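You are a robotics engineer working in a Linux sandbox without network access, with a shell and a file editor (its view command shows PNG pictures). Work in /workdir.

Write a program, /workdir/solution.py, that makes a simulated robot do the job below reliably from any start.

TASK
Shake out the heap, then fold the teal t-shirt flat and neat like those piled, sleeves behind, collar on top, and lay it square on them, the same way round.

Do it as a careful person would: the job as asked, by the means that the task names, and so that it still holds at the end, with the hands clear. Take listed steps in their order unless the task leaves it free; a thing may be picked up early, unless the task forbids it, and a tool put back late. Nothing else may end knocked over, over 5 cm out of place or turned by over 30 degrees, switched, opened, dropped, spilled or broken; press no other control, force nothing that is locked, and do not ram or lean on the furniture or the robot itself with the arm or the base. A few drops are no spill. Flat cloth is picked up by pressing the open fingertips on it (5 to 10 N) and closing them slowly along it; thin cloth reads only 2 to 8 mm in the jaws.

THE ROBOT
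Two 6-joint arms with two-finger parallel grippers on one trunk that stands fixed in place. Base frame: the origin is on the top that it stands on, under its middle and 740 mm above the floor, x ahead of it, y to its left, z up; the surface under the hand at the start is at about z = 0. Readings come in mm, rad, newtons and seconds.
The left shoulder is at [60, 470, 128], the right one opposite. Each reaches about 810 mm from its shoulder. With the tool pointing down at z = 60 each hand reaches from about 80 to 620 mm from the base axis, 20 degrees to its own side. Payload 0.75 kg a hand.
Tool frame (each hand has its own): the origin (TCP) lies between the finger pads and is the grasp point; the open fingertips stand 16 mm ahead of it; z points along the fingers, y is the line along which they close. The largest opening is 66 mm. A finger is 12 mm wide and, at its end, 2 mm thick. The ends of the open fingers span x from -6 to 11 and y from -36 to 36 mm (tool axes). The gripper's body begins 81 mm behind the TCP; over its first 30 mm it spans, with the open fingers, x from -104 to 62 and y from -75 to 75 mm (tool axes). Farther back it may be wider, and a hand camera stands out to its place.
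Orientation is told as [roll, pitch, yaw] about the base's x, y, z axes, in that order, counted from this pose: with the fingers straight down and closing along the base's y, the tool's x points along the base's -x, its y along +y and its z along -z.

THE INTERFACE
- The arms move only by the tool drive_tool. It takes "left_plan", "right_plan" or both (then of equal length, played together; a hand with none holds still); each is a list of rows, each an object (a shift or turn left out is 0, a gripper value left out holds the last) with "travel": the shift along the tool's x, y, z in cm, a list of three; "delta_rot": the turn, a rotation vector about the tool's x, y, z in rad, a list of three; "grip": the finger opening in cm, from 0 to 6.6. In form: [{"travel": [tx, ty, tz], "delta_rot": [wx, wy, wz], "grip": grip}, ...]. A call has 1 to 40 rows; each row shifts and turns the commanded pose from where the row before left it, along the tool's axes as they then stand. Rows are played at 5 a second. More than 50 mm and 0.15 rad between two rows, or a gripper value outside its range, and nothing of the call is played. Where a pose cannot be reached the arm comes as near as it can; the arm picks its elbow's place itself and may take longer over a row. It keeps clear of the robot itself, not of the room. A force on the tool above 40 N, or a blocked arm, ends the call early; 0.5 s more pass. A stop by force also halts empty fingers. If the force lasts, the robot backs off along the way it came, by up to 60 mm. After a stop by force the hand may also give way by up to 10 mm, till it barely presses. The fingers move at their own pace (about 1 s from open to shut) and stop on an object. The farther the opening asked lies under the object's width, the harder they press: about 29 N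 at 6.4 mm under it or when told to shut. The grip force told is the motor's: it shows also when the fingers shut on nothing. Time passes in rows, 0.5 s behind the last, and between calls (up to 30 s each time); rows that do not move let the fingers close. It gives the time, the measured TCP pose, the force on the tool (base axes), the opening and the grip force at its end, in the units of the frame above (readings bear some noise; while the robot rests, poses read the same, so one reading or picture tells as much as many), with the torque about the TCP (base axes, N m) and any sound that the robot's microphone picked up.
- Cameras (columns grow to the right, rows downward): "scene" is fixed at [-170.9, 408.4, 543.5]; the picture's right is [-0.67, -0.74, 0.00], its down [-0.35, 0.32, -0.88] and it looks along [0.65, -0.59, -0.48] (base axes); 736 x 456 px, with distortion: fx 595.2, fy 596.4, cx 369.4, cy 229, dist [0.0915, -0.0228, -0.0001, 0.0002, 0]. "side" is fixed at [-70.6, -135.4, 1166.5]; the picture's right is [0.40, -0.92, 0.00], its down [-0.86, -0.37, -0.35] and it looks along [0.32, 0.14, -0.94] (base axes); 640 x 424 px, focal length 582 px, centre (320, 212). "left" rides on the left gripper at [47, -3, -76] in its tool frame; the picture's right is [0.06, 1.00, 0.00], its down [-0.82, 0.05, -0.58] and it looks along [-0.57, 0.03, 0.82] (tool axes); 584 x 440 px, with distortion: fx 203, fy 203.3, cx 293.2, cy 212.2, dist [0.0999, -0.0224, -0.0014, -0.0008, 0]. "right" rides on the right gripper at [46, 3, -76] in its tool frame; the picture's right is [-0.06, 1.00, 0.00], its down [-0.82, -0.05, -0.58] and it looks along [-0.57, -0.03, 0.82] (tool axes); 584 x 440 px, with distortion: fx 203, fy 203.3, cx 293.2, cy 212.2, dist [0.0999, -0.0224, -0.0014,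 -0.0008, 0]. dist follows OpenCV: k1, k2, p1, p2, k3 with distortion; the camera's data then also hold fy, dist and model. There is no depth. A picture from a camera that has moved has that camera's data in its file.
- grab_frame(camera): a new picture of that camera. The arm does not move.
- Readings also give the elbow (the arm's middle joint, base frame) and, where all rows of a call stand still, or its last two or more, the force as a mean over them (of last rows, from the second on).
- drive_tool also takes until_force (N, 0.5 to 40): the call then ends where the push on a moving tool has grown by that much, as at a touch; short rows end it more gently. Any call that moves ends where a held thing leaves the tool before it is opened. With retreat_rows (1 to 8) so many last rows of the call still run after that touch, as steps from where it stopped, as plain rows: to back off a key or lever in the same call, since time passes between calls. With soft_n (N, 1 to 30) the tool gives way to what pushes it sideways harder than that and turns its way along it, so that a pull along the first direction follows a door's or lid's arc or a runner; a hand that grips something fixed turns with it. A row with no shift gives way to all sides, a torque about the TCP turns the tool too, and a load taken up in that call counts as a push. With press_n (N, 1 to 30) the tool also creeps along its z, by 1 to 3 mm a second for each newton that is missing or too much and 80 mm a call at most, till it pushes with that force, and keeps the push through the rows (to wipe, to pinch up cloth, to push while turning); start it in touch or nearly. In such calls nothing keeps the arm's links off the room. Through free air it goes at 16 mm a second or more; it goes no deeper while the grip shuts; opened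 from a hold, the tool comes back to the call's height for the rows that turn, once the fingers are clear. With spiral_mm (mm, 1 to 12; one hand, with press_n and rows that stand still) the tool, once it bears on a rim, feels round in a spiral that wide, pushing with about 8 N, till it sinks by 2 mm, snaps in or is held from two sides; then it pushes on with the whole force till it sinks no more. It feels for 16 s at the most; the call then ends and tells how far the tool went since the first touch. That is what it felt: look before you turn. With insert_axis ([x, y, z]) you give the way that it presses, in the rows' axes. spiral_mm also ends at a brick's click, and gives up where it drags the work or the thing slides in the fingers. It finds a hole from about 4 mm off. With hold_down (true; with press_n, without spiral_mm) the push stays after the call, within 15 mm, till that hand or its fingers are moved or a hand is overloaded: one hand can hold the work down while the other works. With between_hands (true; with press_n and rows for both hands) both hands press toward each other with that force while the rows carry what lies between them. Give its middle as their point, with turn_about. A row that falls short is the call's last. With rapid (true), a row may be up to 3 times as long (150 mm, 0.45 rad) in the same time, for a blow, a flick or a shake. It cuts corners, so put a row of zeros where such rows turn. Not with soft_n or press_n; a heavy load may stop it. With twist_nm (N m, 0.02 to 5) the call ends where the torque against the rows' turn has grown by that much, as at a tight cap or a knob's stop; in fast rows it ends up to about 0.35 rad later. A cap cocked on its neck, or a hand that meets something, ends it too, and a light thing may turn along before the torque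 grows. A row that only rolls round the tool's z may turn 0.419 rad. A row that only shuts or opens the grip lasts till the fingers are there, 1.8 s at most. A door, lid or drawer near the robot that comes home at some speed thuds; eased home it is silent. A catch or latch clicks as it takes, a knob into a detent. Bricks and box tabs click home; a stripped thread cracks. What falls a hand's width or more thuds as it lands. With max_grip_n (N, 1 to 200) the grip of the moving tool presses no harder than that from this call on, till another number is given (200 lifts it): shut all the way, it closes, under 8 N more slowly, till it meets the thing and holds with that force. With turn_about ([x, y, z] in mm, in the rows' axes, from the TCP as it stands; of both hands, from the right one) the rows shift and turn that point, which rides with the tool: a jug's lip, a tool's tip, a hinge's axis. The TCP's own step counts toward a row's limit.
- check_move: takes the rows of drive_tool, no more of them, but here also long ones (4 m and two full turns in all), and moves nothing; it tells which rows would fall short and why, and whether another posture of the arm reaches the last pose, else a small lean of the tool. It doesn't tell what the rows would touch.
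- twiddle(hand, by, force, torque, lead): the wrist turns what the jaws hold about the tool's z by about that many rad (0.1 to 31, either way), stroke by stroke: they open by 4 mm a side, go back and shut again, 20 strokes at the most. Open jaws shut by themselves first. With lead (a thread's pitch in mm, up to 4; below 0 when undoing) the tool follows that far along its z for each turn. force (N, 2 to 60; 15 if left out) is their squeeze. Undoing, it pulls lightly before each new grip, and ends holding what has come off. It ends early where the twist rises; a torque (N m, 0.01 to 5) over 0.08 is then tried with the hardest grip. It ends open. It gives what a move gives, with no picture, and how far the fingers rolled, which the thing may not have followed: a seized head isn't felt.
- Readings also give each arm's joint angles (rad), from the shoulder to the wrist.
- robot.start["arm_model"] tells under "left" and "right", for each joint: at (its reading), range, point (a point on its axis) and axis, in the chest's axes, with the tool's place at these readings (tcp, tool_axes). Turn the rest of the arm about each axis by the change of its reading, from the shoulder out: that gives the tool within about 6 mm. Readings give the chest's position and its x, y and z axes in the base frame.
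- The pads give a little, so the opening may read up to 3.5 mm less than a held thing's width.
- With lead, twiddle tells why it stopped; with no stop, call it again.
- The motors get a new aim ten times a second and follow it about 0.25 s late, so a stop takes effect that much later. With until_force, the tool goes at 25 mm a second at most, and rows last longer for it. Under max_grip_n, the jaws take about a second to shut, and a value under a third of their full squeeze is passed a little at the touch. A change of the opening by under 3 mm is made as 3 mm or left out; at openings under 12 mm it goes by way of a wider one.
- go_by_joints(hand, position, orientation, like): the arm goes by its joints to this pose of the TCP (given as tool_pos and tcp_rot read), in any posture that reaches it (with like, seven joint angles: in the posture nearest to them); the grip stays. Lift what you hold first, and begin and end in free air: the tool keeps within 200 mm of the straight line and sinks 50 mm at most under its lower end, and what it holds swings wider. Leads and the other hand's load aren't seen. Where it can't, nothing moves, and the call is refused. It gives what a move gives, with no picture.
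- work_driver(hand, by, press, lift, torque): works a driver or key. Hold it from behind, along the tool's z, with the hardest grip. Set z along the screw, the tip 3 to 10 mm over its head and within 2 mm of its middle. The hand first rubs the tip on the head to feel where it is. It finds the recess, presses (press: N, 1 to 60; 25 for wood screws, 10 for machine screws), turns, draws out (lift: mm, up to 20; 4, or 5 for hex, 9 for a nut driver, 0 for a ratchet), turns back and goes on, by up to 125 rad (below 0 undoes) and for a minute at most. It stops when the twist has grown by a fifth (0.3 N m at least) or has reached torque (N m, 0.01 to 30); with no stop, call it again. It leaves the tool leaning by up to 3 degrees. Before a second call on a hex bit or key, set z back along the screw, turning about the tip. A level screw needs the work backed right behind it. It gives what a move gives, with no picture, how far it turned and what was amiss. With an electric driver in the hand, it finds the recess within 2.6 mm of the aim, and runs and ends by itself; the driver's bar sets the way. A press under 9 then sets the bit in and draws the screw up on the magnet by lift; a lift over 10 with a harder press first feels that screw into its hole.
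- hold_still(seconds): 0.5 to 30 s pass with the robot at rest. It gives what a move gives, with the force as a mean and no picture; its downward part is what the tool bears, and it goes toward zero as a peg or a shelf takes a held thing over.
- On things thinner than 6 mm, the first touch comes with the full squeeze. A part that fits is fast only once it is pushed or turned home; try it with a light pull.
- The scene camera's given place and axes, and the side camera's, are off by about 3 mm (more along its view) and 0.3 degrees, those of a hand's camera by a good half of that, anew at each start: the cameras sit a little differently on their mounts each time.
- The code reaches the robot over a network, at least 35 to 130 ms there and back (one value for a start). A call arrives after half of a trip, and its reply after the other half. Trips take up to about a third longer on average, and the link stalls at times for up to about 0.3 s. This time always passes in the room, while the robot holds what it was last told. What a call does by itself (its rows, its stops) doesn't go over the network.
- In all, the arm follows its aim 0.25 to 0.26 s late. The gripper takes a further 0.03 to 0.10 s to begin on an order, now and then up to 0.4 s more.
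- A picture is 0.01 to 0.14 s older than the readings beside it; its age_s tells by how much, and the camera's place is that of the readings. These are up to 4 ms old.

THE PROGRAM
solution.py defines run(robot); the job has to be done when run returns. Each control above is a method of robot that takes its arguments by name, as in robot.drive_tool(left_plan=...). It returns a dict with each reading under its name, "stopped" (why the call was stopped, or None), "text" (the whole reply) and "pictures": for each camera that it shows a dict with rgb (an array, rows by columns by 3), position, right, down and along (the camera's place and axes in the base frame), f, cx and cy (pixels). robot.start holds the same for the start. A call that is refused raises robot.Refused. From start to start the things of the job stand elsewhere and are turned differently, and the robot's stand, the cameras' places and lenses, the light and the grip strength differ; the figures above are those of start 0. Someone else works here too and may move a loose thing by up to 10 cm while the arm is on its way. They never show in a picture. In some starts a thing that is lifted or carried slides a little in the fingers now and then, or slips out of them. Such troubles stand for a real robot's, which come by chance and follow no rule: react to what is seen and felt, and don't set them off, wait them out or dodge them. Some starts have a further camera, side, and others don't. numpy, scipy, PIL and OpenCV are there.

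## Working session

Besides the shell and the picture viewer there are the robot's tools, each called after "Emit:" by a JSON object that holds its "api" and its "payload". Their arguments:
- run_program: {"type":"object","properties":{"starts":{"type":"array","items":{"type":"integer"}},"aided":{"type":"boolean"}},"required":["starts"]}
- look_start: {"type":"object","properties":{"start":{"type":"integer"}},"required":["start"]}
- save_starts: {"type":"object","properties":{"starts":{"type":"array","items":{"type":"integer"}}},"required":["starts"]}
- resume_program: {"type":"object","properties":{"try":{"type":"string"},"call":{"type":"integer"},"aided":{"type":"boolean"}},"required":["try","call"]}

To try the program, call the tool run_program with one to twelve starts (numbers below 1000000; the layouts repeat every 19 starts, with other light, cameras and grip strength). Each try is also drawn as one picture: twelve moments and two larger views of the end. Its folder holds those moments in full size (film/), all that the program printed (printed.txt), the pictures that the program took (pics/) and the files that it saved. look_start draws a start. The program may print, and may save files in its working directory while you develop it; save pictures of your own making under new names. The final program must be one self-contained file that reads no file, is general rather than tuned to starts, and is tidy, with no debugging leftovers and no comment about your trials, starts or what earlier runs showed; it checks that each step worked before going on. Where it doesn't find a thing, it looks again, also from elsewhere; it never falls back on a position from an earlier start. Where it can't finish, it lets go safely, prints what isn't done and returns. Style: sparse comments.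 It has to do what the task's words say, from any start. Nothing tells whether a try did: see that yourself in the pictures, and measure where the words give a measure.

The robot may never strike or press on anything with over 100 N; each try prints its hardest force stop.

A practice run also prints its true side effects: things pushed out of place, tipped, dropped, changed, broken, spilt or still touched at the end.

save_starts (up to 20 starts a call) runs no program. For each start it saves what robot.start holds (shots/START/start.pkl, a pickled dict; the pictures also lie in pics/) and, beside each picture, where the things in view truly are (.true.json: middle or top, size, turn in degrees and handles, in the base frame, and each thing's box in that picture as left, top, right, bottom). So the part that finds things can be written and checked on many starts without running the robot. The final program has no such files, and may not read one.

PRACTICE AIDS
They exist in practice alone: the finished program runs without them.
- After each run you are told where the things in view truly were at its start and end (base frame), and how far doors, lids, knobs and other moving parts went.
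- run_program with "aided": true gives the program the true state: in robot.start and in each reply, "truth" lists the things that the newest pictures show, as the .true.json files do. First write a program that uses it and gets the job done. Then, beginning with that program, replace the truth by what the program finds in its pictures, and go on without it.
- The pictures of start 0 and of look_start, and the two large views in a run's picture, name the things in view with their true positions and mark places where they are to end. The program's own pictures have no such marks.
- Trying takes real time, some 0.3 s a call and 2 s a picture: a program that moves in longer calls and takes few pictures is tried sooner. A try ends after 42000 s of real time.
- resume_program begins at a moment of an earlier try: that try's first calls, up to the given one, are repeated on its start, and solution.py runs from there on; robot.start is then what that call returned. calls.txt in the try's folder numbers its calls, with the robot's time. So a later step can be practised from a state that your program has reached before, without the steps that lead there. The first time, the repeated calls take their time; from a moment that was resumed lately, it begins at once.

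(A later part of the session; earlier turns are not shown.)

```bash
cd /workdir/src; sed -n 1,480p job.py
```

```text
LEANS = grid((-0.9, 0.9), (-0.9, 0.9), (13, 13))
LOOKOUTS = [(450, 200), (450, -250), (-100, 280), (-100, -280), (350, 520), (350, -520)]
FOLD_GRIP = 58.0
ROUNDS = 40
LAST_RESTART = 25


class Grasp:
    """A wish to pinch the cloth at place, closing along a direction; spin is how the hand is to turn afterwards."""

    def __init__(self, place, closing, lean=UPRIGHT, opening=45.0, spin=0.0, leeway=0.6, force=9.0):
        self.place, self.closing, self.lean = place, closing, lean
        self.opening, self.spin, self.leeway, self.force = opening, spin, leeway, force


class Job:
    def __init__(self, robot):
        self.mover = Mover(robot)
        self.go = self.mover.go
        self.arms = self.left, self.right = self.mover.arms
        self.eyes = Eyes(self.mover)
        self.pile = self.sight = self.station = None
        self.twist, self.released = {}, []
        self.rounds = self.lays = self.spreads = self.unrollings = self.refolds = 0

    # Looking

    def survey(self):
        views = self.eyes.calibrate()
        views += self.find_pile(views)
        self.table = depth_inside(table_top(views))
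        self.sight = Sight(views, 4.0, self.pile)
        self.plan_station()

    def arm_for(self, *points):
        """The arm that reaches all these points most easily."""
        return min(self.arms, key=lambda arm: max(self.effort(arm, point) for point in points))

    def effort(self, arm, point):
        """Grows from zero where a point on the table is far, behind the mast or close to the arm's base."""
        distance = arm.distance(point)
        past_mast = abs(perp(heading(arm.azimuth(point))) @ arm.shoulder[:2])
        behind = max(95 - past_mast, 0) * (distance > arm.distance((0, 0)) - 10)
        return 0.05 * abs(distance - 400) + max(distance - 590, 0) + 4 * behind + 4 * max(185 - distance, 0)

    def find_pile(self, views, known=None):
        """Find the pile where it is known or among the flowers in views, else look round. Returns the further views."""
        taken = []
        for spot in [None] + LOOKOUTS:
            if spot:
                views = self.eyes.look(spot, [self.arm_for(spot)])
                taken += views
            guesses = []
            for guess in (place for view in views for place in flowers(view, 42.0)):
                if all(norm(guess - other) > 70 for other in guesses):
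                    guesses.append(guess)
            guesses.sort(key=lambda guess: fit_pile(views, at(guess, 42.0))[1])
            for guess in ([] if known is None or spot else [known]) + guesses[:2]:
                close = self.view_closely(guess)
                taken += close
                flower = locate_flower(close, at(guess, 42.0))
                if flower is not None:
                    pile, cost = fit_pile(close, flower)
                    if cost < 22 and 190 < pile.length < 260 and 150 < pile.width < 215:
                        self.pile = pile
                        return taken
        raise Setback("the pile is not found")

    def view_closely(self, centre):
        arm = self.arm_for(centre)
        other = self.right if arm is self.left else self.left
        if norm(other.tip[:2] - centre) < 400:
            self.rest([other])
        return [view for back, swing in ((130, 0.3), (20, -0.25))
                for view in self.eyes.look(centre, [arm], 290.0, back, swing)]

    def pile_moved(self, sight):
        plain = morph(self.pile.footprint(), cv2.MORPH_ERODE, 14) & ~near(self.pile.flower, 75)
        return area(sight.wood & plain) > 400

    def observe(self, centre=None, height=3.0):
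        """Look at the shirt until all of its outline has been seen."""
        if centre is None:
            centre = self.sight.points.mean(0) if len(self.sight.points) else self.station.place((200, 0))
        views = []
        for back, swing in ((200, 0.0), (260, 0.4), (170, -0.3)):
            views += self.eyes.look(centre, back=back, swing=swing)
            self.sight = Sight(views, height, self.pile)
            if self.pile_moved(self.sight):
                self.find_pile(views)
                self.plan_station()
                self.sight = Sight(views, height, self.pile)
            if len(self.sight.points):
                centre = self.sight.points.mean(0)
                rim = (self.sight.depth < -6) & (self.sight.depth > -16) & (self.table > 0) & self.open_top()
                if area(morph(rim & ~self.sight.seen, cv2.MORPH_OPEN, 2)) < 150:
                    break
        if area(self.sight.cloth) < 15000:
            raise Unseen("the shirt is not seen on the table")
        return self.sight

    def open_top(self):
        """The map without the pile and the robot's feet."""
        taken = self.pile.footprint() | near((0, 0), 54)
        for arm in self.arms:
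            x, y = arm.shoulder[:2]
            taken |= near((x, y), 105) | (abs(MAP_X - x + 140) < 110) & (abs(MAP_Y - y) < 55)
        return ~taken

    def plan_station(self):
        """Choose where the shirt is to be spread: clear of all things, and within reach for every fold."""
        room = np.minimum(depth_inside(self.open_top()), depth_inside(~self.pile.footprint()) - 8)
        body = np.r_[SHIRT_OUTLINE, grid((50, 370), (-110, 110), (7, 5)), grid((-12, 20), (-172, 172), (2, 2))]

        def frame(x):
            return Frame(x[:2], x[2] / 300)

        def lying(x):
            points = frame(x).place(body)
            edge, top, free = sample(self.table, points), body[:, 0] > 365, sample(room, points).min()
            overhang, mast = max(10 - edge[top].min(), 0), np.linalg.norm(points, axis=1).min()
            return (3 * max(6 - free, 0) + 0.2 * max(30 - free, 0) + max(20 - edge[~top].min(), 0)
                    + 0.3 * overhang + 0.7 * max(overhang - 55, 0) + 4 * max(62 - mast, 0))

        def cost(x):
            return lying(x) + self.awkwardness(frame(x))

        guesses = [(x, y, 300 * angle) for angle in np.arange(-0.9, 0.91, 0.15)
                   for x, y in sorted(grid((20, 160), (-150, 150), (8, 13)), key=lambda p: lying((*p, 300 * angle)))[:16]]
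        first = np.array(min(guesses, key=cost))
        best = minimize(cost, first, method="Nelder-Mead",
                        options=dict(initial_simplex=first + 15 * np.eye(4, 3), maxfev=120, xatol=1, fatol=0.2))
        self.station = frame(best.x)

    def awkwardness(self, frame):
        """How hard it is for the arms to lay and fold a shirt that lies in frame."""
        cost = 0.0
        for (s, half, z), inward, forward, toe in (((-6, 160, 20), 0.42, 0.42, 0.7), ((4, 66, 3), 0.5, 0, 0)):
            poses = {}
            for arm in self.arms:
                tip = at(frame.place((s, half * arm.side)), z)
                lean = forward * frame.along - arm.side * inward * frame.across
                poses[arm] = tip, arm.axes_for(tip, frame.angle - arm.side * (np.pi / 2 + toe), lean)
                cost += 0.3 * max(arm.distance(tip) - 540, 0) + 0.3 * max(240 - arm.distance(tip), 0)
            cost += 2 * max(18 - self.mover.clearance(poses), 0)
        for arm in self.arms:
            cost += 0.4 * max(arm.distance(frame.place((424, 143 * arm.side))) - arm.reach(460) + 10, 0)
            cost += 0.1 * max(arm.distance(frame.place((360, 70 * arm.side))) - 600, 0)
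            sleeve = frame.place([(330, 230 * arm.side), (330, -40 * arm.side)])
            cost += 0.1 * min(max(self.effort(a, point) for point in sleeve) for a in self.arms)
        return cost

    # Handling

    def raise_hand(self, arm):
        """Take a hand up from the table: straight, or else by the way that leaves it the most room."""
        if arm.tip[2] > 135:
            return
        ways = sorted((at(heading(angle), 0.2) for angle in np.arange(8) * np.pi / 4),
                      key=lambda way: -self.mover.clearance({arm: (arm.tip + 50 * way, arm.pose()[1])}))
        for shift in [np.zeros(3)] + [70 * way for way in ways[:3]]:
            try:
                return self.go({arm: [dict(tip=arm.tip + shift), dict(tip=at(arm.tip + shift, 140))]})
            except Setback:
                continue
        raise Setback("a hand cannot be raised")

    def rest(self, arms):
        for arm in arms:
            self.raise_hand(arm)
        self.mover.travel({arm: dict(tip=arm.home, yaw=0.0, lean=UPRIGHT) for arm in arms})

    def floor_at(self, place):
        inside = abs(self.pile.coords(place)) < (self.pile.length / 2 + 10, self.pile.width / 2 + 10)
        return self.pile.height + 8 if inside.all() else 0.0

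    def room_for(self, arm, tip, axes, opening, others):
        """The least gap from a hand at that pose to the robot, the table and the pile."""
        body = arm.balls(tip, axes)[1:]
        fingers = np.c_[tip + np.outer((1, -1), axes[:, 1]) * opening / 2, (2, 2)]
        return min(self.mover.clearance({arm: (tip, axes), **others}), gap(fingers, arm.fixed),
                   arm.mast_gap(tip, axes, opening), (body[1:, 2] - body[1:, 3]).min(),
                   self.pile.gap(body if tip[2] > 20 else np.r_[body, fingers]) - 3)

    def unease(self, arm, tip, yaw, lean):
        """Above zero where a pose strains the arm or brings it close to the robot, the table or the pile."""
        axes = arm.axes_for(tip, yaw, lean)
        body, wrist = arm.balls(tip, axes), arm.elbow_and_wrist(tip, axes)[1]
        room = min(gap(body, arm.fixed), (body[2:, 2] - body[2:, 3]).min(), self.pile.gap(body[2:]))
        return (max(14 - room, 0) + 100 * max(arm.strain(tip, axes), 0) + 0.3 * max(120 - arm.distance(wrist), 0)
                + 60 * max(abs(arm.azimuth(wrist)) - 2.75, 0))

    def eased(self, paths):
        """The paths with each hand leaning as near to what is asked as its arm easily can."""
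        result = {}
        for arm, path in paths.items():
            state, last, result[arm] = dict(tip=arm.tip, yaw=arm.yaw, lean=arm.lean), UPRIGHT, []
            for step in path:
                state.update({key: step[key] for key in state if key in step})
                costs = np.linalg.norm(LEANS, axis=1) + 0.7 * np.linalg.norm(LEANS - last, axis=1)
                least = np.inf
                for k in np.argsort(costs):
                    if costs[k] >= least:
                        break
                    cost = costs[k] + 0.1 * self.unease(arm, state["tip"], state["yaw"], state["lean"] + LEANS[k])
                    if cost < least:
                        least, last = cost, LEANS[k]
                result[arm].append(dict(step, lean=state["lean"] + last))
        return result

    def carry(self, paths, **options):
        """Move the hands that hold cloth, and check that they still do."""
        self.go(self.eased(paths), **options)
        self.check_hold(paths)

    def plan_grasps(self, grasps):
        """For each grasp the yaw and lean that keep the hand clear and its fingertips level; and the cost of all."""
        poses, plans, total = {}, {}, 0.0
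        for arm, grasp in grasps.items():
            tip, middle = at(grasp.place, self.floor_at(grasp.place)), arm.azimuth(grasp.place) - grasp.spin / 2
            options = []
            for swerve, tilt in grid((-grasp.leeway, grasp.leeway), (-0.5, 0.5), (7, 5)):
                for offset in wrap(bearing(grasp.closing) + swerve - middle + np.array([np.pi, -np.pi]) / 2):
                    if abs(offset) + abs(grasp.spin) / 2 > 2.8:
                        continue
                    yaw = middle + offset
                    lean = grasp.lean + tilt * heading(yaw)
                    axes = arm.axes_for(tip, yaw, lean)
                    room = self.room_for(arm, tip, axes, grasp.opening, poses)
                    cost = (25 * abs(swerve) + 30 * abs(tilt) + 6 * abs(offset) + 100 * abs(axes[2, 1])
                            + 3 * max(14 - room, 0) + 200 * (room < 2) + 500 * max(arm.strain(tip, axes), 0)
                            + 600 * max(0.18 - norm(arm.hinge(*arm.command_for(tip, axes))), 0))
                    options.append((cost, dict(yaw=yaw, lean=lean, grip=grasp.opening), axes))
            if not options:
                return None, np.inf
            cost, plans[arm], axes = min(options, key=lambda option: option[0])
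            poses[arm], total = (tip, axes), total + cost
        return plans, total

    def pinch(self, grasps):
        """Press the open fingers on the cloth and shut them, a little farther in if they stay empty."""
        plans, cost = self.plan_grasps(grasps)
        if cost > 200:
            raise Setback("no room for a hand")
        goals = {arm: dict(tip=arm.home, yaw=0.0, lean=UPRIGHT) for arm in self.arms}
        goals.update({arm: dict(plans[arm], tip=at(grasp.place, self.floor_at(grasp.place) + 135))
                      for arm, grasp in grasps.items()})
        self.mover.travel(goals)
        before = self.sight
        closer = Sight(before.views + self.eyes.glance(list(grasps)), before.height, before.pile)
        lost = {arm: max(sample(before.depth - closer.depth, grasp.place) - 7, 0) for arm, grasp in grasps.items()}
        if area(closer.wood & ~before.wood & (before.depth > 14)) > 3500 or max(lost.values()) > 35:
            raise Setback("the shirt has been moved")
        for deeper, harder in ((0, 0), (8, 2), (22, 4)):
            empty = [arm for arm in grasps if not arm.holds()]
            if not empty:
                return
            if deeper:
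                self.go({arm: [dict(plans[arm], tip=at(arm.tip, self.floor_at(arm.tip[:2]) + 60))] for arm in empty})
            self.press_and_shut({arm: closer.inward(grasps[arm].place, lost[arm] + deeper) for arm in empty},
                                grasps[empty[0]].force + harder)
        self.check_hold(grasps)

    def press_and_shut(self, spots, force):
        self.go({arm: [dict(tip=at(spot, self.floor_at(spot) + 40), speed=170)] for arm, spot in spots.items()})
        self.mover.settle(spots, (-5, 9))
        touch, sink, give = {}, {}, {}
        for arm, spot in spots.items():
            if norm(arm.true_tip()[:2] - spot) > 30:
                raise Setback("a hand does not get to its place")
            axes = arm.axes_for(at(spot, 0), arm.yaw, arm.lean)
            sink[arm] = arm.grip / 2 * abs(axes[2, 1])
            # The arm gives way the more, the farther it reaches.
            give[arm] = np.clip(3 * (arm.distance(spot) / 400)**2, 1.3, 6)
            touch[arm] = at(spot, self.floor_at(spot) + 6 - 2 * give[arm] + 6 * abs(axes[2, 0]) + sink[arm])
        self.go({arm: [dict(tip=touch[arm], speed=80)] for arm in spots})
        for _ in range(8):
            light = [arm for arm in spots if arm.force[2] < force]
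            if not light:
                break
            self.go({arm: [dict(tip=arm.tip - [0, 0, give[arm] * (0.6 if arm.force[2] > force - 2 else 1)])] for arm in light})
        down = [arm for arm in spots if arm.true_tip()[2] < self.floor_at(spots[arm]) + sink[arm] + 17]
        if not down:
            return
        try:
            self.go({arm: [dict(grip=0, tip=arm.tip - [0, 0, sink[arm]], rows=5), dict(rows=2)] for arm in down})
        except Setback:
            self.go({arm: [dict(rows=3)] for arm in down})

    def check_hold(self, arms):
        if not all(arm.holds() for arm in arms):
            raise Setback("a hand has no cloth")

    def release(self, ways, sweep=25.0, rise=8.0):
        """Open a little and draw each hand off along its way, which flattens the edge that it held."""
        paths = {}
        for arm, way in ways.items():
            free = (d for d in np.arange(sweep, 0, -5) if arm.mast_gap(arm.tip + at(d * way, 0), arm.pose()[1], 28) > -3)
            shift = way * next(free, 0.0)
            paths[arm] = [dict(tip=arm.tip + at(shift, rise), speed=90), dict(tip=arm.tip + at(shift, 110))]
        try:
            self.go({arm: [dict(grip=28)] + path for arm, path in self.eased(paths).items()})
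        except Setback:
            self.go({arm: [dict(grip=28), dict(tip=at(arm.tip, 150))] for arm in ways})

    def spin_between(self, a, b, angle):
        """The turn that brings a line with a on its left and b on its right to lie across angle."""
        return wrap(angle - bearing(perp(b - a)))

    def take_pair(self, grasps):
        """Pinch with both hands; returns the frame between them, whose left is the left hand."""
        a, b = (grasps[arm].place for arm in self.arms)
        bar = Frame((a + b) / 2, bearing(perp(b - a)))
        self.pinch(grasps)
        self.twist = {arm: round((arm.yaw - bar.angle - np.pi / 2) / np.pi) * np.pi + np.pi / 2 for arm in self.arms}
        return bar

    def abreast(self, frame, half, points, inward=0.5, forward=0.0, toe=0.0):
        """Paths for both hands, side by side across frame, through points of distance and height."""
        return {arm: [dict(tip=at(frame.place((s, arm.side * half)), z),
                           yaw=frame.angle + self.twist[arm] - arm.side * toe,
                           lean=forward * frame.along - arm.side * inward * frame.across) for s, z in points]
                for arm in self.arms}

    def pause(self, rows):
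        return {arm: [dict(rows=rows)] for arm in self.arms}

    def swing_to(self, bar, half, goal, goal_half, heights, from_grasp=False):
        """Paths that turn and carry the line between the hands from bar to goal."""
        count = 1 + int(abs(goal.angle - bar.angle) / 0.4)
        paths = {arm: [] for arm in self.arms}
        for t in np.arange(1, count + 1) / count:
            frame = Frame(bar.origin + t * (goal.origin - bar.origin), bar.angle + t * (goal.angle - bar.angle))
            for arm, (step,) in self.abreast(frame, half + t * (goal_half - half), [(0, np.interp(t, (0, 1), heights))]).items():
                paths[arm].append(dict(step, lean=arm.lean + t * (step["lean"] - arm.lean)) if from_grasp else step)
        return paths

    def within_reach(self, frame, far, half, height):
        """The greatest distance along frame, up to far, at which both hands can be held at that height."""
        while far > 100 and any(arm.distance(frame.place((far, half * arm.side))) > arm.reach(height) for arm in self.arms):
            far -= 5
        return far

    def roomy(self, distance, half):
        """The station, turned straighter if a hand held high at that distance would be too near its shoulder."""
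        frames = [Frame(self.station.origin, share * self.station.angle) for share in np.linspace(1, 0, 21)]
        return next((frame for frame in frames
                     if all(arm.distance(frame.place((distance, half * arm.side))) > 215 for arm in self.arms)), frames[-1])

    def lack(self):
        """How far each hand stays behind when they are to part."""
        return (norm(self.left.tip - self.right.tip) - norm(self.left.true_tip() - self.right.true_tip())) / 2

    def shake_out(self, bar, halves, height):
        """Lift the held cloth to the station, stretch it and shake it. Returns the hands' frame and half distance."""
        held = norm(self.left.tip - self.right.tip) / 2
        frame = self.roomy(270, halves[-1])
        middle = Frame(frame.place((220, 0)), frame.angle)
        lift = {arm: [dict(tip=at(arm.tip, 130))] for arm in self.arms}
        self.carry(chain(lift, self.swing_to(bar, held, middle, min(halves[0], max(held, 125)), (220, height), True)))
        slack = min(self.lack(), 9)
        for half in halves:
            self.carry(self.abreast(middle, half, [(0, height)]), speed=120)
            if self.lack() - slack > 6.5:
                half -= self.lack() - slack + 3
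                break
        shakes = [(55, height - 15), (-55, height - 15), (55, height - 15), (0, height)]
        self.carry(self.abreast(middle, half, shakes), speed=600, rapid=True)
        return middle, half

    def pair_cost(self, a, b):
        """How hard it is to pinch a with the left hand and b with the right."""
        crossing = abs(wrap(bearing(a - b) - np.pi / 2))
        return self.effort(self.left, a) + self.effort(self.right, b) + 400 * max(crossing - 1.75, 0) + 10 * crossing

    def pinchable(self, point):
        return sample(self.table, point) > 5 and min(norm(point) - 85, *(arm.distance(point) - 150 for arm in self.arms)) > 0

    # Spreading

    def just_held(self, point):
        return any(norm(point - place) < 110 for place in self.released)

    def spread(self, lie):
        """Take the cloth by its sleeves if its lie is known, else by two far ends; shake it and lay its lower part out."""
        points = self.sight.points[(sample(self.table, self.sight.points) > 12)]
        ends = []
        for angle in np.arange(0, 2 * np.pi, np.pi / 18):
            end = extreme(points, heading(angle), 3)
            if self.pinchable(end) and all(norm(end - other) > 12 for other in ends):
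                ends.append(end)
        opened = area(self.sight.cloth) > 45000
        # With the wearer's left sleeve in the left hand, the shirt ends face down once it is laid by its hem.
        sleeves = lie and lie.place([(370, 215), (370, -215)])[::-1 if self.face_up() else 1]

        def merit(pair):
            # Cloth that lies open is best taken by the ends of one edge, and not where it was just let go.
            a, b = pair
            share = np.mean((points - a) @ perp(b - a) > 0)
            worth = norm(a - b) - opened * 400 * min(share, 1 - share)
            if lie:
                worth = max(35 * way - np.linalg.norm(sleeves[::way] - pair, axis=1).sum() for way in (1, -1))
            return worth - 0.3 * self.pair_cost(a, b) - 300 * (self.just_held(a) and self.just_held(b))

        pairs = [(a, b) for a in ends for b in ends if norm(a - b) > 130 and self.pair_cost(a, b) < 260]
        pairs.sort(key=merit, reverse=True)
        for a, b in pairs[:10]:
            line, spin = unit(a - b), self.spin_between(a, b, self.station.angle)
            grasps = {arm: Grasp(end - arm.side * 8 * line, perp(line), -arm.side * 0.3 * line, spin=spin)
                      for arm, end in zip(self.arms, (a, b))}
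            if self.plan_grasps(grasps)[1] < 150:
                break
        else:
            return self.pull_out()
        middle, half = self.shake_out(self.take_pair(grasps), (150, 175, 190, 203, 214), 440)
        half = min(half, 200 if abs(self.station.angle) < 0.35 else 180)
        frame = self.roomy(300, half)
        far = self.within_reach(frame, 370, half, 410)
        self.carry(self.abreast(frame, half, [((far + 220) / 2, 435), (far, 405)]), speed=130)
        self.go(self.pause(5))
        self.carry(self.abreast(frame, half, [(far - 120, 320), (65, 100), (65, 70)]), speed=220)
        self.released = [arm.tip[:2] for arm in self.arms]
        self.go({arm: [dict(grip=45), dict(tip=arm.tip + [0, 0, 90])] for arm in self.arms})

    def pull_out(self):
        """With one hand, draw the cloth by an end to where both hands reach it."""
        points = self.sight.points[::7]
        points = points[(sample(self.sight.depth, points) < 14) & [self.pinchable(point) for point in points]]
        if not len(points):
            raise Setback("the shirt is out of reach")
        middle = self.sight.points.mean(0)
        end = max(points, key=lambda p: norm(p - middle) - 2 * self.effort(self.arm_for(p), p))
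        arm = self.arm_for(end)
        self.pinch({arm: Grasp(end, perp(end - middle), leeway=1.5)})
        self.lay_from(arm)

    def lay_from(self, arm):
        """Lay the cloth that hangs from one hand in a line across the station."""
        line = [at(self.station.place((170, v * arm.side)), z) for v, z in ((-130, 470), (-110, 370), (20, 190), (130, 65))]
        self.go({arm: [dict(tip=at(arm.tip, max(arm.tip[2], 250)))]})
        self.go({arm: arm.route(line[0], yaw=arm.azimuth(line[0]), lean=UPRIGHT) + [dict(tip=tip) for tip in line[1:]]})
        self.go({arm: [dict(grip=45), dict(tip=arm.tip + [0, 0, 90])]})
        self.released = []

    def find_hem(self, lie):
        """Grasps on the hem's two corners if they show, else None."""
        frame, misfit = fit_hem(self.sight)
        if misfit > 7.5:
            frame = lie
        if frame is None:
            return None
        corners = frame.place([(0, 150), (0, -150)])
        # Where the cloth was held at random it may show a corner that is not at a seam.
        if sum(map(self.just_held, corners)) not in (0, 2 * (self.lays > 0)) or sample(self.sight.depth, corners).min() < -40:
            return None
        a, b = self.hem_corners(frame)
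        swap = self.pair_cost(b.place, a.place) < self.pair_cost(a.place, b.place)
        return dict(zip(self.arms, (b, a) if swap else (a, b)))

    def hem_corners(self, frame):
        """Grasps on the left and the right corner of the hem in frame."""
        coords = frame.coords(self.sight.points[sample(self.table, self.sight.points) > 4])
        grasps = []
        for side in (1, -1):
            way = unit((1, -side))
            close = coords[np.linalg.norm(coords - (0, 154 * side), axis=1) < 70]
            if not len(close):
                raise Setback("a corner of the hem is not seen")
            grasps.append(Grasp(frame.place(extreme(close, -way, 3) + 6 * way), frame.place(way) - frame.origin, leeway=0.8))
        return grasps

    def make_room(self, hem):
        """Where a hand has no room at its corner, draw the hem away by the other one. Returns the grasps on it then."""
        free = [arm for arm in self.arms if self.plan_grasps({arm: hem[arm]})[1] < 110]
        if len(free) != 1:
            return hem
        arm, = free
        way = arm.side * unit(hem[self.left].place - hem[self.right].place)
```

```bash
cd /workdir/src; sed -n 481,952p job.py
```

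```text
        goal = hem[arm].place + 65 * way
        if self.plan_grasps({arm: Grasp(goal, hem[arm].closing, leeway=0.8)})[1] > 110 or not self.pinchable(goal):
            return hem
        self.pinch({arm: hem[arm]})
        self.carry({arm: [dict(tip=at(goal, 18))]}, speed=90)
        self.release({arm: way}, 15, 18)
        self.observe()
        hem = self.find_hem(None)
        if hem is None:
            raise Setback("the hem is not seen")
        return hem

    def hang(self, hem, frame):
        """Take the hem as near to its corners as there is room, and shake the shirt, ready to be laid along frame.

        Returns the hands' frame, their half distance, and the frame that they have to follow.
        """
        a, b = (hem[arm].place for arm in self.arms)
        half, offset = 146.0, 0.0
        for arm, grasp in hem.items():
            grasp.spin = self.spin_between(a, b, (self.station.angle + frame.angle) / 2)
            for _ in range(12):
                if self.plan_grasps({arm: grasp})[1] < 110:
                    break
                grasp.place, half, offset = grasp.place + 10 * arm.side * unit(b - a), half - 5, offset - 5 * arm.side
        return *self.shake_out(self.take_pair(hem), (half,), 485), Frame(frame.place((0, offset)), frame.angle)

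    def lay_flat(self, hem):
        """Lay the shirt out at the station: swing its collar out beyond the hands, then draw the hem back."""
        middle, half, frame = self.hang(hem, self.station)
        far = self.within_reach(frame, 380, half, 450)
        ready = self.swing_to(middle, half, Frame(frame.place((far - 120, 0)), frame.angle), half, (485, 480))
        self.carry(chain(ready, self.pause(3)), speed=200)
        self.carry(self.abreast(frame, half, [(far, 455), (far, 380), (min(far, 330), 290)]), speed=220, rapid=True)
        self.carry(chain(self.abreast(frame, half, [(184, 150)], 0.45, 0.3, 0.2),
                         self.abreast(frame, half, [(76, 60), (35, 24), (25, 15)], 0.42, 0.42, 0.7)), speed=220)
        self.released = [arm.tip[:2] for arm in self.arms]
        self.release({arm: unit(arm.side * frame.across - frame.along) for arm in self.arms}, 22, 18)

    def turn_over(self, hem):
        """Set the hem down lengthwise and take it again with the hands exchanged."""
        room = np.minimum(depth_inside(~self.pile.footprint()), self.table)

        def cost(option):
            frame, way = option
            total = 0.5 * np.maximum(20 - sample(room, frame.place(grid((0, 260 * way), (-160, 160)))), 0).mean()
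            for arm in self.arms:
                first, last, again = frame.place([(200 * way, 146 * arm.side), (0, 146 * arm.side), (0, -146 * arm.side)])
                total += (max(arm.distance(first) - arm.reach(450) + 15, 0) + 2 * max(45 - sample(room, last), 0)
                          + max(arm.distance(last) - 680, 0) + 0.5 * self.effort(arm, again))
            return total

        frame, way = min(((Frame((x, y), angle), way) for x in (255, 270, 285, 300) for y in range(-160, 161, 20)
                          for angle in (np.pi / 2, -np.pi / 2) for way in (1, -1)), key=cost)
        middle, half, track = self.hang(hem, frame)
        self.carry(chain(self.swing_to(middle, half, Frame(track.place((200 * way, 0)), frame.angle), half, (485, 450)),
                         self.abreast(track, half, [(way * s, z) for s, z in ((200, 260), (110, 110), (45, 35), (18, 15))], 0.2)),
                   speed=200)
        self.release({arm: -way * frame.along for arm in self.arms}, 22, 18)
        self.observe(frame.place((80 * way, 0)))
        corners = self.hem_corners(Frame(frame.origin, bearing(way * frame.along)))
        self.lay_flat(dict(zip(self.arms, corners[::-way])))

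    def shirt_frame(self):
        """Where the shirt lies if its body is spread flat, else None."""
        middle = self.sight.points.mean(0)
        guesses = [Frame(middle - 215 * heading(angle), angle) for angle in self.station.angle + np.array([-0.3, 0, 0.3])]
        frame, _ = fit_outline(self.sight.depth, BODY_OUTLINE[BODY_OUTLINE[:, 0] < 240], guesses)
        body = self.on_table(frame, np.r_[BODY_OUTLINE, grid((280, 340), (-160, 160), (3, 2))])
        missing = -sample(self.sight.depth, frame.place(body)) > np.where(body[:, 0] < 240, 16, 32)
        return frame if missing.sum() < 2 and norm(frame.origin - self.station.origin) < 50 else None

    def covers(self, frame, *coords):
        """Whether there is cloth at these places on both sides of the shirt's middle line."""
        both = np.r_[coords, np.multiply(coords, (1, -1))]
        return (sample(self.sight.depth, frame.place(self.on_table(frame, both))) > -3).all()

    def on_table(self, frame, coords):
        return coords[sample(self.table, frame.place(coords)) > 8]

    # Folding

    def crease_excess(self, frame, side):
        """While a sleeve is held over: how much too far out its crease lies, or zero once the whole shirt slides."""
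        sight = Sight(self.eyes.glance(self.arms), 7.0, self.pile, 2.5)
        slide = median_seen(edges(sight, frame, -side, CHEST_ROWS) - edges(self.sight, frame, -side, CHEST_ROWS), 0.0)
        if slide > 14:
            return 0.0
        # From the hand alone the raised crease seems to lie farther out.
        seeming = self.pile.crease() + (0 if self.eyes.overhead else 5)
        return median_seen(edges(sight, frame, side, CHEST_ROWS) + max(slide, -15) - seeming, 0.0)

    def carry_over(self, frame, side, start, end, height):
        """Pinch the cloth's edge at start and take it in an arc to that height over end. Returns the arm."""
        arc = min(85, 0.45 * (start[1] - end[1]))
        start, end = frame.place(np.multiply([start, end], (1, side)))
        arm, way = self.arm_for(start, end), unit(end - start)
        self.pinch({arm: Grasp(start, way, spin=wrap(arm.azimuth(start) - arm.azimuth(end)), leeway=1.2)})
        self.carry({arm: [dict(tip=at(start + (end - start) * (1 - np.cos(np.pi * t)) / 2,
                                      4 + (height - 4) * t + arc * abs(np.sin(np.pi * t))**0.8), lean=-0.5 * t * way)
                          for t in np.arange(1, 7) / 6]}, speed=160)
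        return arm

    def fold_edge(self, frame, side, start, along):
        """Fold the edge at start over the crease, to that distance from the hem or as near as the mast allows."""
        end = np.array([along, min(self.pile.width - start[1], start[1] - 50)])
        while norm(frame.place(end * (1, side))) < 96:
            end += (2, 2)
        self.release({self.carry_over(frame, side, start, end, 17): -side * frame.across})
        return True

    def fold_hem(self, frame, side):
        """Fold the hem's corner in, unless it has followed the sleeve. True if it had not."""
        coords = frame.coords(self.sight.points) * (1, side)
        out = coords[(coords[:, 1] > self.pile.width / 2 + 16) & (coords[:, 0] < 90)]
        return len(out) > 15 and self.fold_edge(frame, side, extreme(out, (-0.6, 1)) + (5, -7), 14)

    def fold_sleeve(self, frame, side):
        """Lay the sleeve over on the back, and draw it on until the crease is in place. True if it was out."""
        start = np.array([312, borders(frame.coords(self.sight.points) * (1, side), 300, 324)[1] - 8])
        if start[1] < self.pile.width / 2 + 25:
            return False
        while start[1] > 150 and not self.pinchable(frame.place(start * (1, side))):
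            start[1] -= 4
        end, inward = np.array([315, self.pile.width + 20 - start[1]]), -side * frame.across
        arm, room = self.carry_over(frame, side, start, end, 42), min(end[1] + self.pile.crease() - 20, 70)
        while (pull := min(1.8 * self.crease_excess(frame, side), 30, room)) > 5:
            self.carry({arm: [dict(tip=arm.tip + at(pull * inward, 0)), {}]}, speed=80)
            room -= pull
        self.carry({arm: [dict(tip=at(arm.tip[:2] + 6 * inward, 18 if side > 0 else 26))]}, speed=80)
        self.release({arm: inward})
        return True

    def tuck(self, frame, side):
        """Fold in what still sticks out on that side. True if there was anything."""
        coords = frame.coords(self.sight.points) * (1, side)
        out = coords[(coords[:, 1] > self.pile.width / 2 + 22) & (sample(self.table, self.sight.points) > 15)]
        if len(out) <= 15:
            return False
        start = extreme(out, (0, 1)) - (0, 6)
        return self.fold_edge(frame, side, start, max(start[0], 14))

    def fold_side(self, frame, side):
        """Fold a side on to the back: first by its sleeve, then by its hem, then by whatever still sticks out."""
        opposite = edges(self.sight, frame, -side, SIDE_ROWS)

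        def look():
            nonlocal frame
            frame = follow(self.observe(frame.place((220, 0)), 5.0), frame, -side, opposite)

        for fold in (self.fold_sleeve, self.fold_hem, self.tuck, self.tuck):
            if self.insist(lambda: fold(frame, side), look):
                self.insist(look)
        return frame

    def fold_sides(self, frame):
        """Fold both sides with their sleeves on to the back, the second one along the first."""
        frame = self.fold_side(frame, 1)
        crease = self.pile.crease()
        frame = follow(self.sight, frame, 1, np.clip(edges(self.sight, frame, 1, SIDE_ROWS), crease, crease + 8))
        return self.fold_side(frame, -1)

    def limit(self, tolerance):
        """A tolerance in mm, which grows with each fold that had to be begun anew."""
        return tolerance + 4 * self.refolds

    def strip_frame(self, frame):
        """Check the shirt that lies at about frame with its sides folded, and return its frame."""
        coords = frame.coords(self.sight.points)
        low, high = (frame.place((s, borders(coords, s - 50, s + 50).mean())) for s in (80, 330))
        strip = Frame(low, bearing(high - low))
        coords = strip.coords(self.sight.points)
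        widths = np.array([np.ptp(borders(coords, s - 20, s + 20)) for s in range(90, 300, 40)]) - self.pile.width
        if (np.ptp(coords[:, 0]) < 370 or np.ptp(coords[:, 1]) > self.pile.width + self.limit(35)
                or widths.max() > self.limit(8) or widths.min() < -self.limit(36)):
            raise Spoilt("the sides are not folded evenly")
        return Frame(strip.place((borders(coords[:, ::-1], -70, 70)[0], 0)), strip.angle)

    def end_grasp(self, strip, arm):
        """A grasp on the strip's hem end, moved to its corner where the mast is in the way."""
        coords = strip.coords(self.sight.points)
        edge = borders(coords, 15, 50)[int(arm.side > 0)]
        options = []
        for inset, up, slant, opening in ((24, 4, 0, 45), (18, 6, 0.3, 40), (13, 8, 0.55, 40), (8, 10, 0.8, 40),
                                          (7, 13, 1.2, 36), (3, 22, 1.2, 32), (3, 32, 1.2, 32)):
            v, closing = edge - inset * arm.side, heading(strip.angle - arm.side * slant)
            spot = strip.place((borders(coords[:, ::-1], v - 9, v + 9)[0] + up, v))
            grasp = Grasp(spot, closing, -0.5 * arm.side * perp(closing), opening, leeway=0.2)
            options.append((max(self.plan_grasps({arm: grasp})[1], 50) + up, grasp))
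        return min(options, key=lambda option: option[0])[1]

    def fold_half(self, frame, length):
        """Fold the hem up to the collar; returns the frame of the packet that this should give."""
        strip = self.strip_frame(frame)
        grasps = {arm: self.end_grasp(strip, arm) for arm in self.arms}
        grips = [strip.coords(grasps[arm].place)[1] for arm in self.arms]
        half = min((grips[0] - grips[1]) / 2, 76)
        offset = np.mean(grips) - borders(strip.coords(self.sight.points), 15, 50).mean()
        self.take_pair(grasps)

        def beside(points, forward=0.0):
            return self.abreast(Frame(strip.place((0, offset)), strip.angle), half, points, 0.5, forward)

        collar = SHIRT_LENGTH - 10
        while collar > 310 and (sample(self.table, strip.place((collar, 0))) < 15 or
                                any(arm.distance(strip.place((collar - 48, half * arm.side))) > 675 for arm in self.arms)):
            collar -= 5
        # Lifting the hem steeply draws the collar in, to where it lies on the table and within reach.
        lift = 158 + 1.15 * (378 - collar)
        top = collar - 245
        self.carry(beside([(25, 60), (45, lift), ((45 + top) / 2, max(lift, 145)), (top, 170)]), speed=150)
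        coords = strip.coords(Sight(self.eyes.glance(self.arms), 4.0, self.pile).points)
        coords = coords[(abs(coords[:, 1]) < 130) & (coords[:, 0] > collar - 140)]
        if len(coords) > 500 and abs(coords[:, 0].max() - collar) < 65:
            collar = np.mean([extreme(coords[coords[:, 1] * side > 20], (1, 0))[0] + 2 for side in (1, -1)])
            strip = Frame(strip.place((0, np.clip(borders(coords, collar - 85, collar - 35).mean(), -20, 20))), strip.angle)
        end = collar - 2 * length + 392
        self.carry(chain(beside([(end - 115, 155), (end - 50, 100)], -0.15), beside([(end - 12, 50), (end, 28)], -0.3)),
                   speed=170)
        self.release({arm: strip.along for arm in self.arms})
        return Frame(strip.place((collar - length, 0)), strip.angle)

    def packet_frame(self, guess):
        """Check the packet that lies at about guess. Its frame starts at the middle of its fold and points to the collar."""
        coords = guess.coords(self.observe(guess.place((110, 0)), 12.0).points)
        fold = borders(coords[:, ::-1], -50, 50)[0]
        low, high = (guess.place((fold + s, borders(coords, fold + s - 25, fold + s + 25).mean())) for s in (40, 150))
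        angle = guess.angle + wrap(bearing(high - low) - guess.angle) / 2
        packet = Frame(low - 40 * heading(angle), angle)
        size = np.ptp(packet.coords(self.sight.points), axis=0)
        if (abs(size - (self.pile.length - 3, self.pile.width + 3)).max() > self.limit(19)
                or area(self.sight.cloth) < 0.8 * size.prod() or self.face_up()):
            raise Spoilt("the folded shirt is not square or not of the pile's size")
        return packet

    # Stacking

    def aim(self):
        """Where the packet is to lie: square on the pile, but clear of the arms' bases."""
        shift = np.zeros(2)
        for arm in self.arms:
            nearest = min(map(arm.distance, self.pile.corners()))
            shift += unit(self.pile.origin - arm.shoulder[:2]) * np.clip(120 - nearest, 0, 6)
        return Frame(self.pile.place((self.pile.length / 2, 0)) + shift, self.pile.angle)

    def flipping(self, packet):
        """Paths on which both hands take the packet by its fold to hang before the pile, and then lay it on."""
        aim, top = self.aim(), self.pile.height
        aim = Frame(aim.origin, packet.angle + wrap(aim.angle - packet.angle))
        lift = self.abreast(packet, FOLD_GRIP, [(15, 75), (35, 140), (60, 200), (80, 260), (80, top + 255)])
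        swing = self.swing_to(Frame(packet.place((80, 0)), packet.angle), FOLD_GRIP,
                              Frame(aim.place((-243, 0)), aim.angle), FOLD_GRIP, (top + 255, top + 255))
        lower = chain(self.abreast(aim, FOLD_GRIP, [(-243, top + 203), (-213, top + 190), (-156, top + 154)]),
                      self.abreast(aim, FOLD_GRIP, [(-98, top + 99)], 0.5, -0.15),
                      self.abreast(aim, FOLD_GRIP, [(-51, top + 44), (-25, top + 18)], 0.5, -0.3))
        return chain(lift, swing), lower

    def both_can_stack(self, packet):
        self.twist = {arm: -arm.side * np.pi / 2 for arm in self.arms}
        paths = self.eased(chain(*self.flipping(packet)))
        return abs(wrap(self.pile.angle - packet.angle)) < 1.6 and self.mover.allows(paths) and all(
            self.unease(arm, step["tip"], step["yaw"], step["lean"]) < 6 and norm(step["tip"][:2]) > 110
            and arm.distance(step["tip"]) < arm.reach(step["tip"][2]) + 5 for arm, path in paths.items() for step in path)

    def check_pile(self, arms):
        if self.pile_moved(Sight(self.eyes.glance(arms), 4.0)):
            raise Spoilt("the pile has been moved")

    def stack_with_both(self, packet):
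        """Lift the packet by both ends of its fold and lay it face up on the pile."""
        self.take_pair({arm: Grasp(packet.place((10, FOLD_GRIP * arm.side)), packet.along, -0.5 * arm.side * packet.across,
                                   48.0, wrap(self.pile.angle - packet.angle), 0.2, 12.0) for arm in self.arms})
        bring, lower = self.flipping(packet)
        self.carry(chain(bring, self.pause(3)), speed=150)
        self.check_pile(self.arms)
        self.carry(lower, speed=120)
        self.release({arm: self.pile.along for arm in self.arms})

    def stack_with_one(self, packet):
        """Lift the packet by the middle of its fold and lay it face up on the pile."""
        aim, spot = self.aim(), packet.place((23, 0))
        arm = self.arm_for(spot, aim.place((-36, 0)), aim.place((-180, 0)))
        drift = arm.azimuth(aim.place((-36, 0))) - arm.azimuth(spot)
        spin = wrap(aim.angle - packet.angle - drift)

        def path(short):
            return [dict(tip=at(aim.place((s - short, 0)), self.pile.height + z), lean=-lean * aim.along, yaw=yaw)
                    for s, z, lean in ((-263, 260, 0), (-263, 185, 0), (-218, 175, 0), (-158, 140, 0.1), (-103, 90, 0.3),
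                                       (-58, 40, 0.6), (-33, 16, 0.6))]

        # A deep pinch raises a ridge that keeps the hanging packet flat.
        self.pinch({arm: Grasp(spot, packet.along, opening=OPEN, spin=spin, leeway=0.0)})
        yaw = arm.yaw + drift + spin
        # A hand that cannot lean back draws the fold along as it lets go, so it has to stop short.
        last = self.eased({arm: path(0)})[arm][-1]
        over, *lower = path(np.clip(28 * (0.56 + arm.axes_for(**last)[:2, 2] @ aim.along), 0, 17))
        self.carry({arm: [dict(tip=at(packet.place((s, 0)), z)) for s, z in ((30, 75), (55, 130), (85, 180), (130, 290))]},
                   speed=150)
        self.carry({arm: arm.route(**over) + [dict(rows=3)]}, speed=150)
        self.check_pile([arm])
        self.carry({arm: lower}, speed=120)
        self.release({arm: aim.along}, 30)

    def smooth(self, spots):
        """At each spot along the pile's middle, set the fingertips down and part them to flatten the cloth."""
        arm = self.arm_for(*(self.pile.place((s, 0)) for s in spots))
        for s in spots:
            place = self.pile.place((s, 0))
            plans, cost = self.plan_grasps({arm: Grasp(place, self.pile.across, opening=12.0, leeway=0.15)})
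            if cost > 200:
                continue
            self.mover.travel({arm: dict(plans[arm], tip=at(place, 140))})
            self.go({arm: [dict(tip=at(place, self.pile.height + 22), speed=90)]})
            for _ in range(8):
                if arm.force[2] > 6:
                    break
                self.go({arm: [dict(tip=arm.tip - [0, 0, 4])]})
            self.go({arm: [dict(grip=OPEN, rows=7), dict(tip=at(place, 140))]})

    def stack(self, guess, both):
        packet = self.packet_frame(guess)
        self.find_pile(self.sight.views, self.pile.flower)
        if both and self.both_can_stack(packet):
            self.stack_with_both(packet)
        else:
            self.stack_with_one(packet)
            attempt(lambda: self.smooth((-20, -65, -80)))

    def faults(self):
        """Look at the shirt on the pile. Returns whether one lies there, and what is amiss with it."""
        pile = self.pile
        views = self.view_closely(pile.origin) + self.eyes.look(pile.origin, [self.arm_for(pile.origin)], 250.0, 40.0, 0.3)
        self.sight = Sight(views, pile.height + 2)
        flower = locate_flower(views, at(pile.flower, pile.height + 28))
        if flower is None:
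            return True, ["its front does not show"]
        if flower[2] < pile.height + 10:
            return False, ["it is not on the pile"]
        coords = pile.coords(MAP_XY[self.sight.cloth & Sight(views, pile.height + 24).cloth & near(pile.origin, 260)])
        extremes = np.r_[coords[:, 1].min(), coords[:, 1].max(), coords[:, 0].max()]
        sides = np.r_[borders(coords, -80, 80), borders(coords[:, ::-1], -66, 66)[1]]
        shift = pile.coords(flower[:2]) - pile.coords(pile.flower)
        checks = {"it hangs over the pile's edge": (abs(coords) - (pile.length / 2, pile.width / 2)).max() > 22,
                  "something sticks out": abs(extremes - sides).max() > 14.5,
                  "it lies off the pile's middle": (abs(shift + (11, 0)) > (27, 20)).any(),
                  "its front is pleated": flower_area(views, flower) < 0.83 * pile.flower_area}
        return True, [fault for fault, found in checks.items() if found]

    def take_off(self):
        """Take the shirt off the pile and lay it on the table; lifted by a shoulder, it falls open."""
        spots = self.pile.place(grid((25 - self.pile.length / 2, self.pile.length / 2 - 35), (-45, 45), (2, 2)))
        arm, spot = min(((arm, spot) for arm in self.arms for spot in spots),
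                        key=lambda option: self.effort(*option) + 0.2 * self.pile.coords(option[1])[0])
        self.pinch({arm: Grasp(spot, self.pile.along, leeway=1.5)})
        self.carry({arm: [dict(tip=at(spot, 380))]})
        self.lay_from(arm)

    # The whole job

    def recover(self):
        """After a setback, put down what is still held and get the hands up."""
        holding = [arm for arm in self.arms if arm.holds() and arm.tip[2] > 120]
        try:
            if len(holding) == 1:
                self.let_go([arm for arm in self.arms if arm not in holding])
                self.rest([arm for arm in self.arms if arm not in holding])
                self.lay_from(holding[0])
            elif holding:
                bar = Frame((self.left.tip + self.right.tip)[:2] / 2, bearing(perp(self.right.tip - self.left.tip)))
                half, height = norm(self.left.tip - self.right.tip) / 2, self.left.tip[2]
                goal = Frame(self.station.place((180, 0)), self.station.angle)
                self.carry(chain(self.swing_to(bar, half, goal, half, (height, height)), self.abreast(goal, half, [(-80, 80)])))
        except Setback as setback:
            print(setback)
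        self.let_go(self.arms)

    def let_go(self, arms):
        self.go({arm: [dict(grip=max(arm.grip, 40), rows=3)] for arm in arms})
        for arm in arms:
            self.raise_hand(arm)

    def insist(self, step, look=lambda: None):
        """Do a step; after a setback, let go, look again and do it anew."""
        for tries_left in (2, 1, 0):
            try:
                return step()
            except Setback as setback:
                if isinstance(setback, Spoilt) or not tries_left:
                    raise
                print(setback)
                self.recover()
                look()

    def face_up(self):
        return area(self.sight.white & self.sight.cloth) > 1000

    def fold_and_review(self, frame):
        """Fold the spread shirt and stack it. True if it is to stay on the pile."""
        self.lays, self.spreads, self.unrollings, self.released = 0, 0, 0, []
        try:
            frame = self.fold_sides(frame)
            both = self.both_can_stack(Frame(frame.place((190, 0)), frame.angle))
            packet = self.insist(lambda: self.fold_half(frame, self.pile.length - (12 if both else 6)),
                                 lambda: self.observe(frame.place((220, 0)), 5.0))
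            self.insist(lambda: self.stack(packet, both))
        except Setback:
            self.refolds += 1
            raise
        return self.review()

    def review(self):
        """True if the shirt is to stay on the pile as it lies; else it is taken off."""
        there, faults = self.insist(self.faults)
        if not there:
            self.sight = Sight([view for spot in LOOKOUTS for view in self.eyes.look(spot, [self.arm_for(spot)])], 4.0, self.pile)
            return False
        if faults:
            print("The shirt on the pile is not neat:", "; ".join(faults))
            if self.rounds < LAST_RESTART:
                self.take_off()
                return False
        return True

    def advance(self):
        """Look at the shirt and do what comes next. True once it is to stay on the pile."""
        try:
            self.observe()
        except Unseen:
            return self.review()
        frame = self.shirt_frame()
        lie = frame or (fit_shirt(self.sight, self.released) if self.released else None)
        hem = self.find_hem(lie)
        if frame and not self.face_up():
            # Without cloth beside both armpits, a sleeve is tucked away or the body is rolled off its seams.
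            sleeves_out = self.covers(frame, (288, 172))
            smooth = area(self.sight.cloth) > 133000 - 3000 * self.unrollings
            if ((sleeves_out and smooth or self.unrollings > 2)
                    and (self.covers(frame, (320, 174), (360, 155)) or self.lays > 1 or not hem)):
                return self.fold_and_review(frame)
            if smooth and not sleeves_out or self.lays > 2 or not hem:
                self.unrollings, hem = self.unrollings + 1, None
        self.lays += 1
        if hem and self.face_up() and area(self.sight.cloth) > 100000 and self.station.coords(hem[self.left].place)[0] < 120:
            self.lays = 1
            self.turn_over(hem)
        elif hem and self.lays < 4:
            self.lay_flat(self.make_room(hem))
        else:
            self.lays, self.spreads = 0, self.spreads + 1
            self.spread(lie if self.spreads % 5 else None)
        return False


def chain(*paths):
    return {arm: [step for path in paths for step in path[arm]] for arm in paths[0]}


def run(robot):
    job = Job(robot)
    while job.rounds < ROUNDS:
        job.rounds += 1
        try:
            if job.station is None:
                job.survey()
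            if job.advance():
                break
        except (Setback, ValueError, IndexError) as setback:
            print(setback)
            attempt(job.recover)
    else:
        print("Not done: the shirt does not lie neatly folded on the pile.")
    attempt(lambda: job.rest(job.arms))
```

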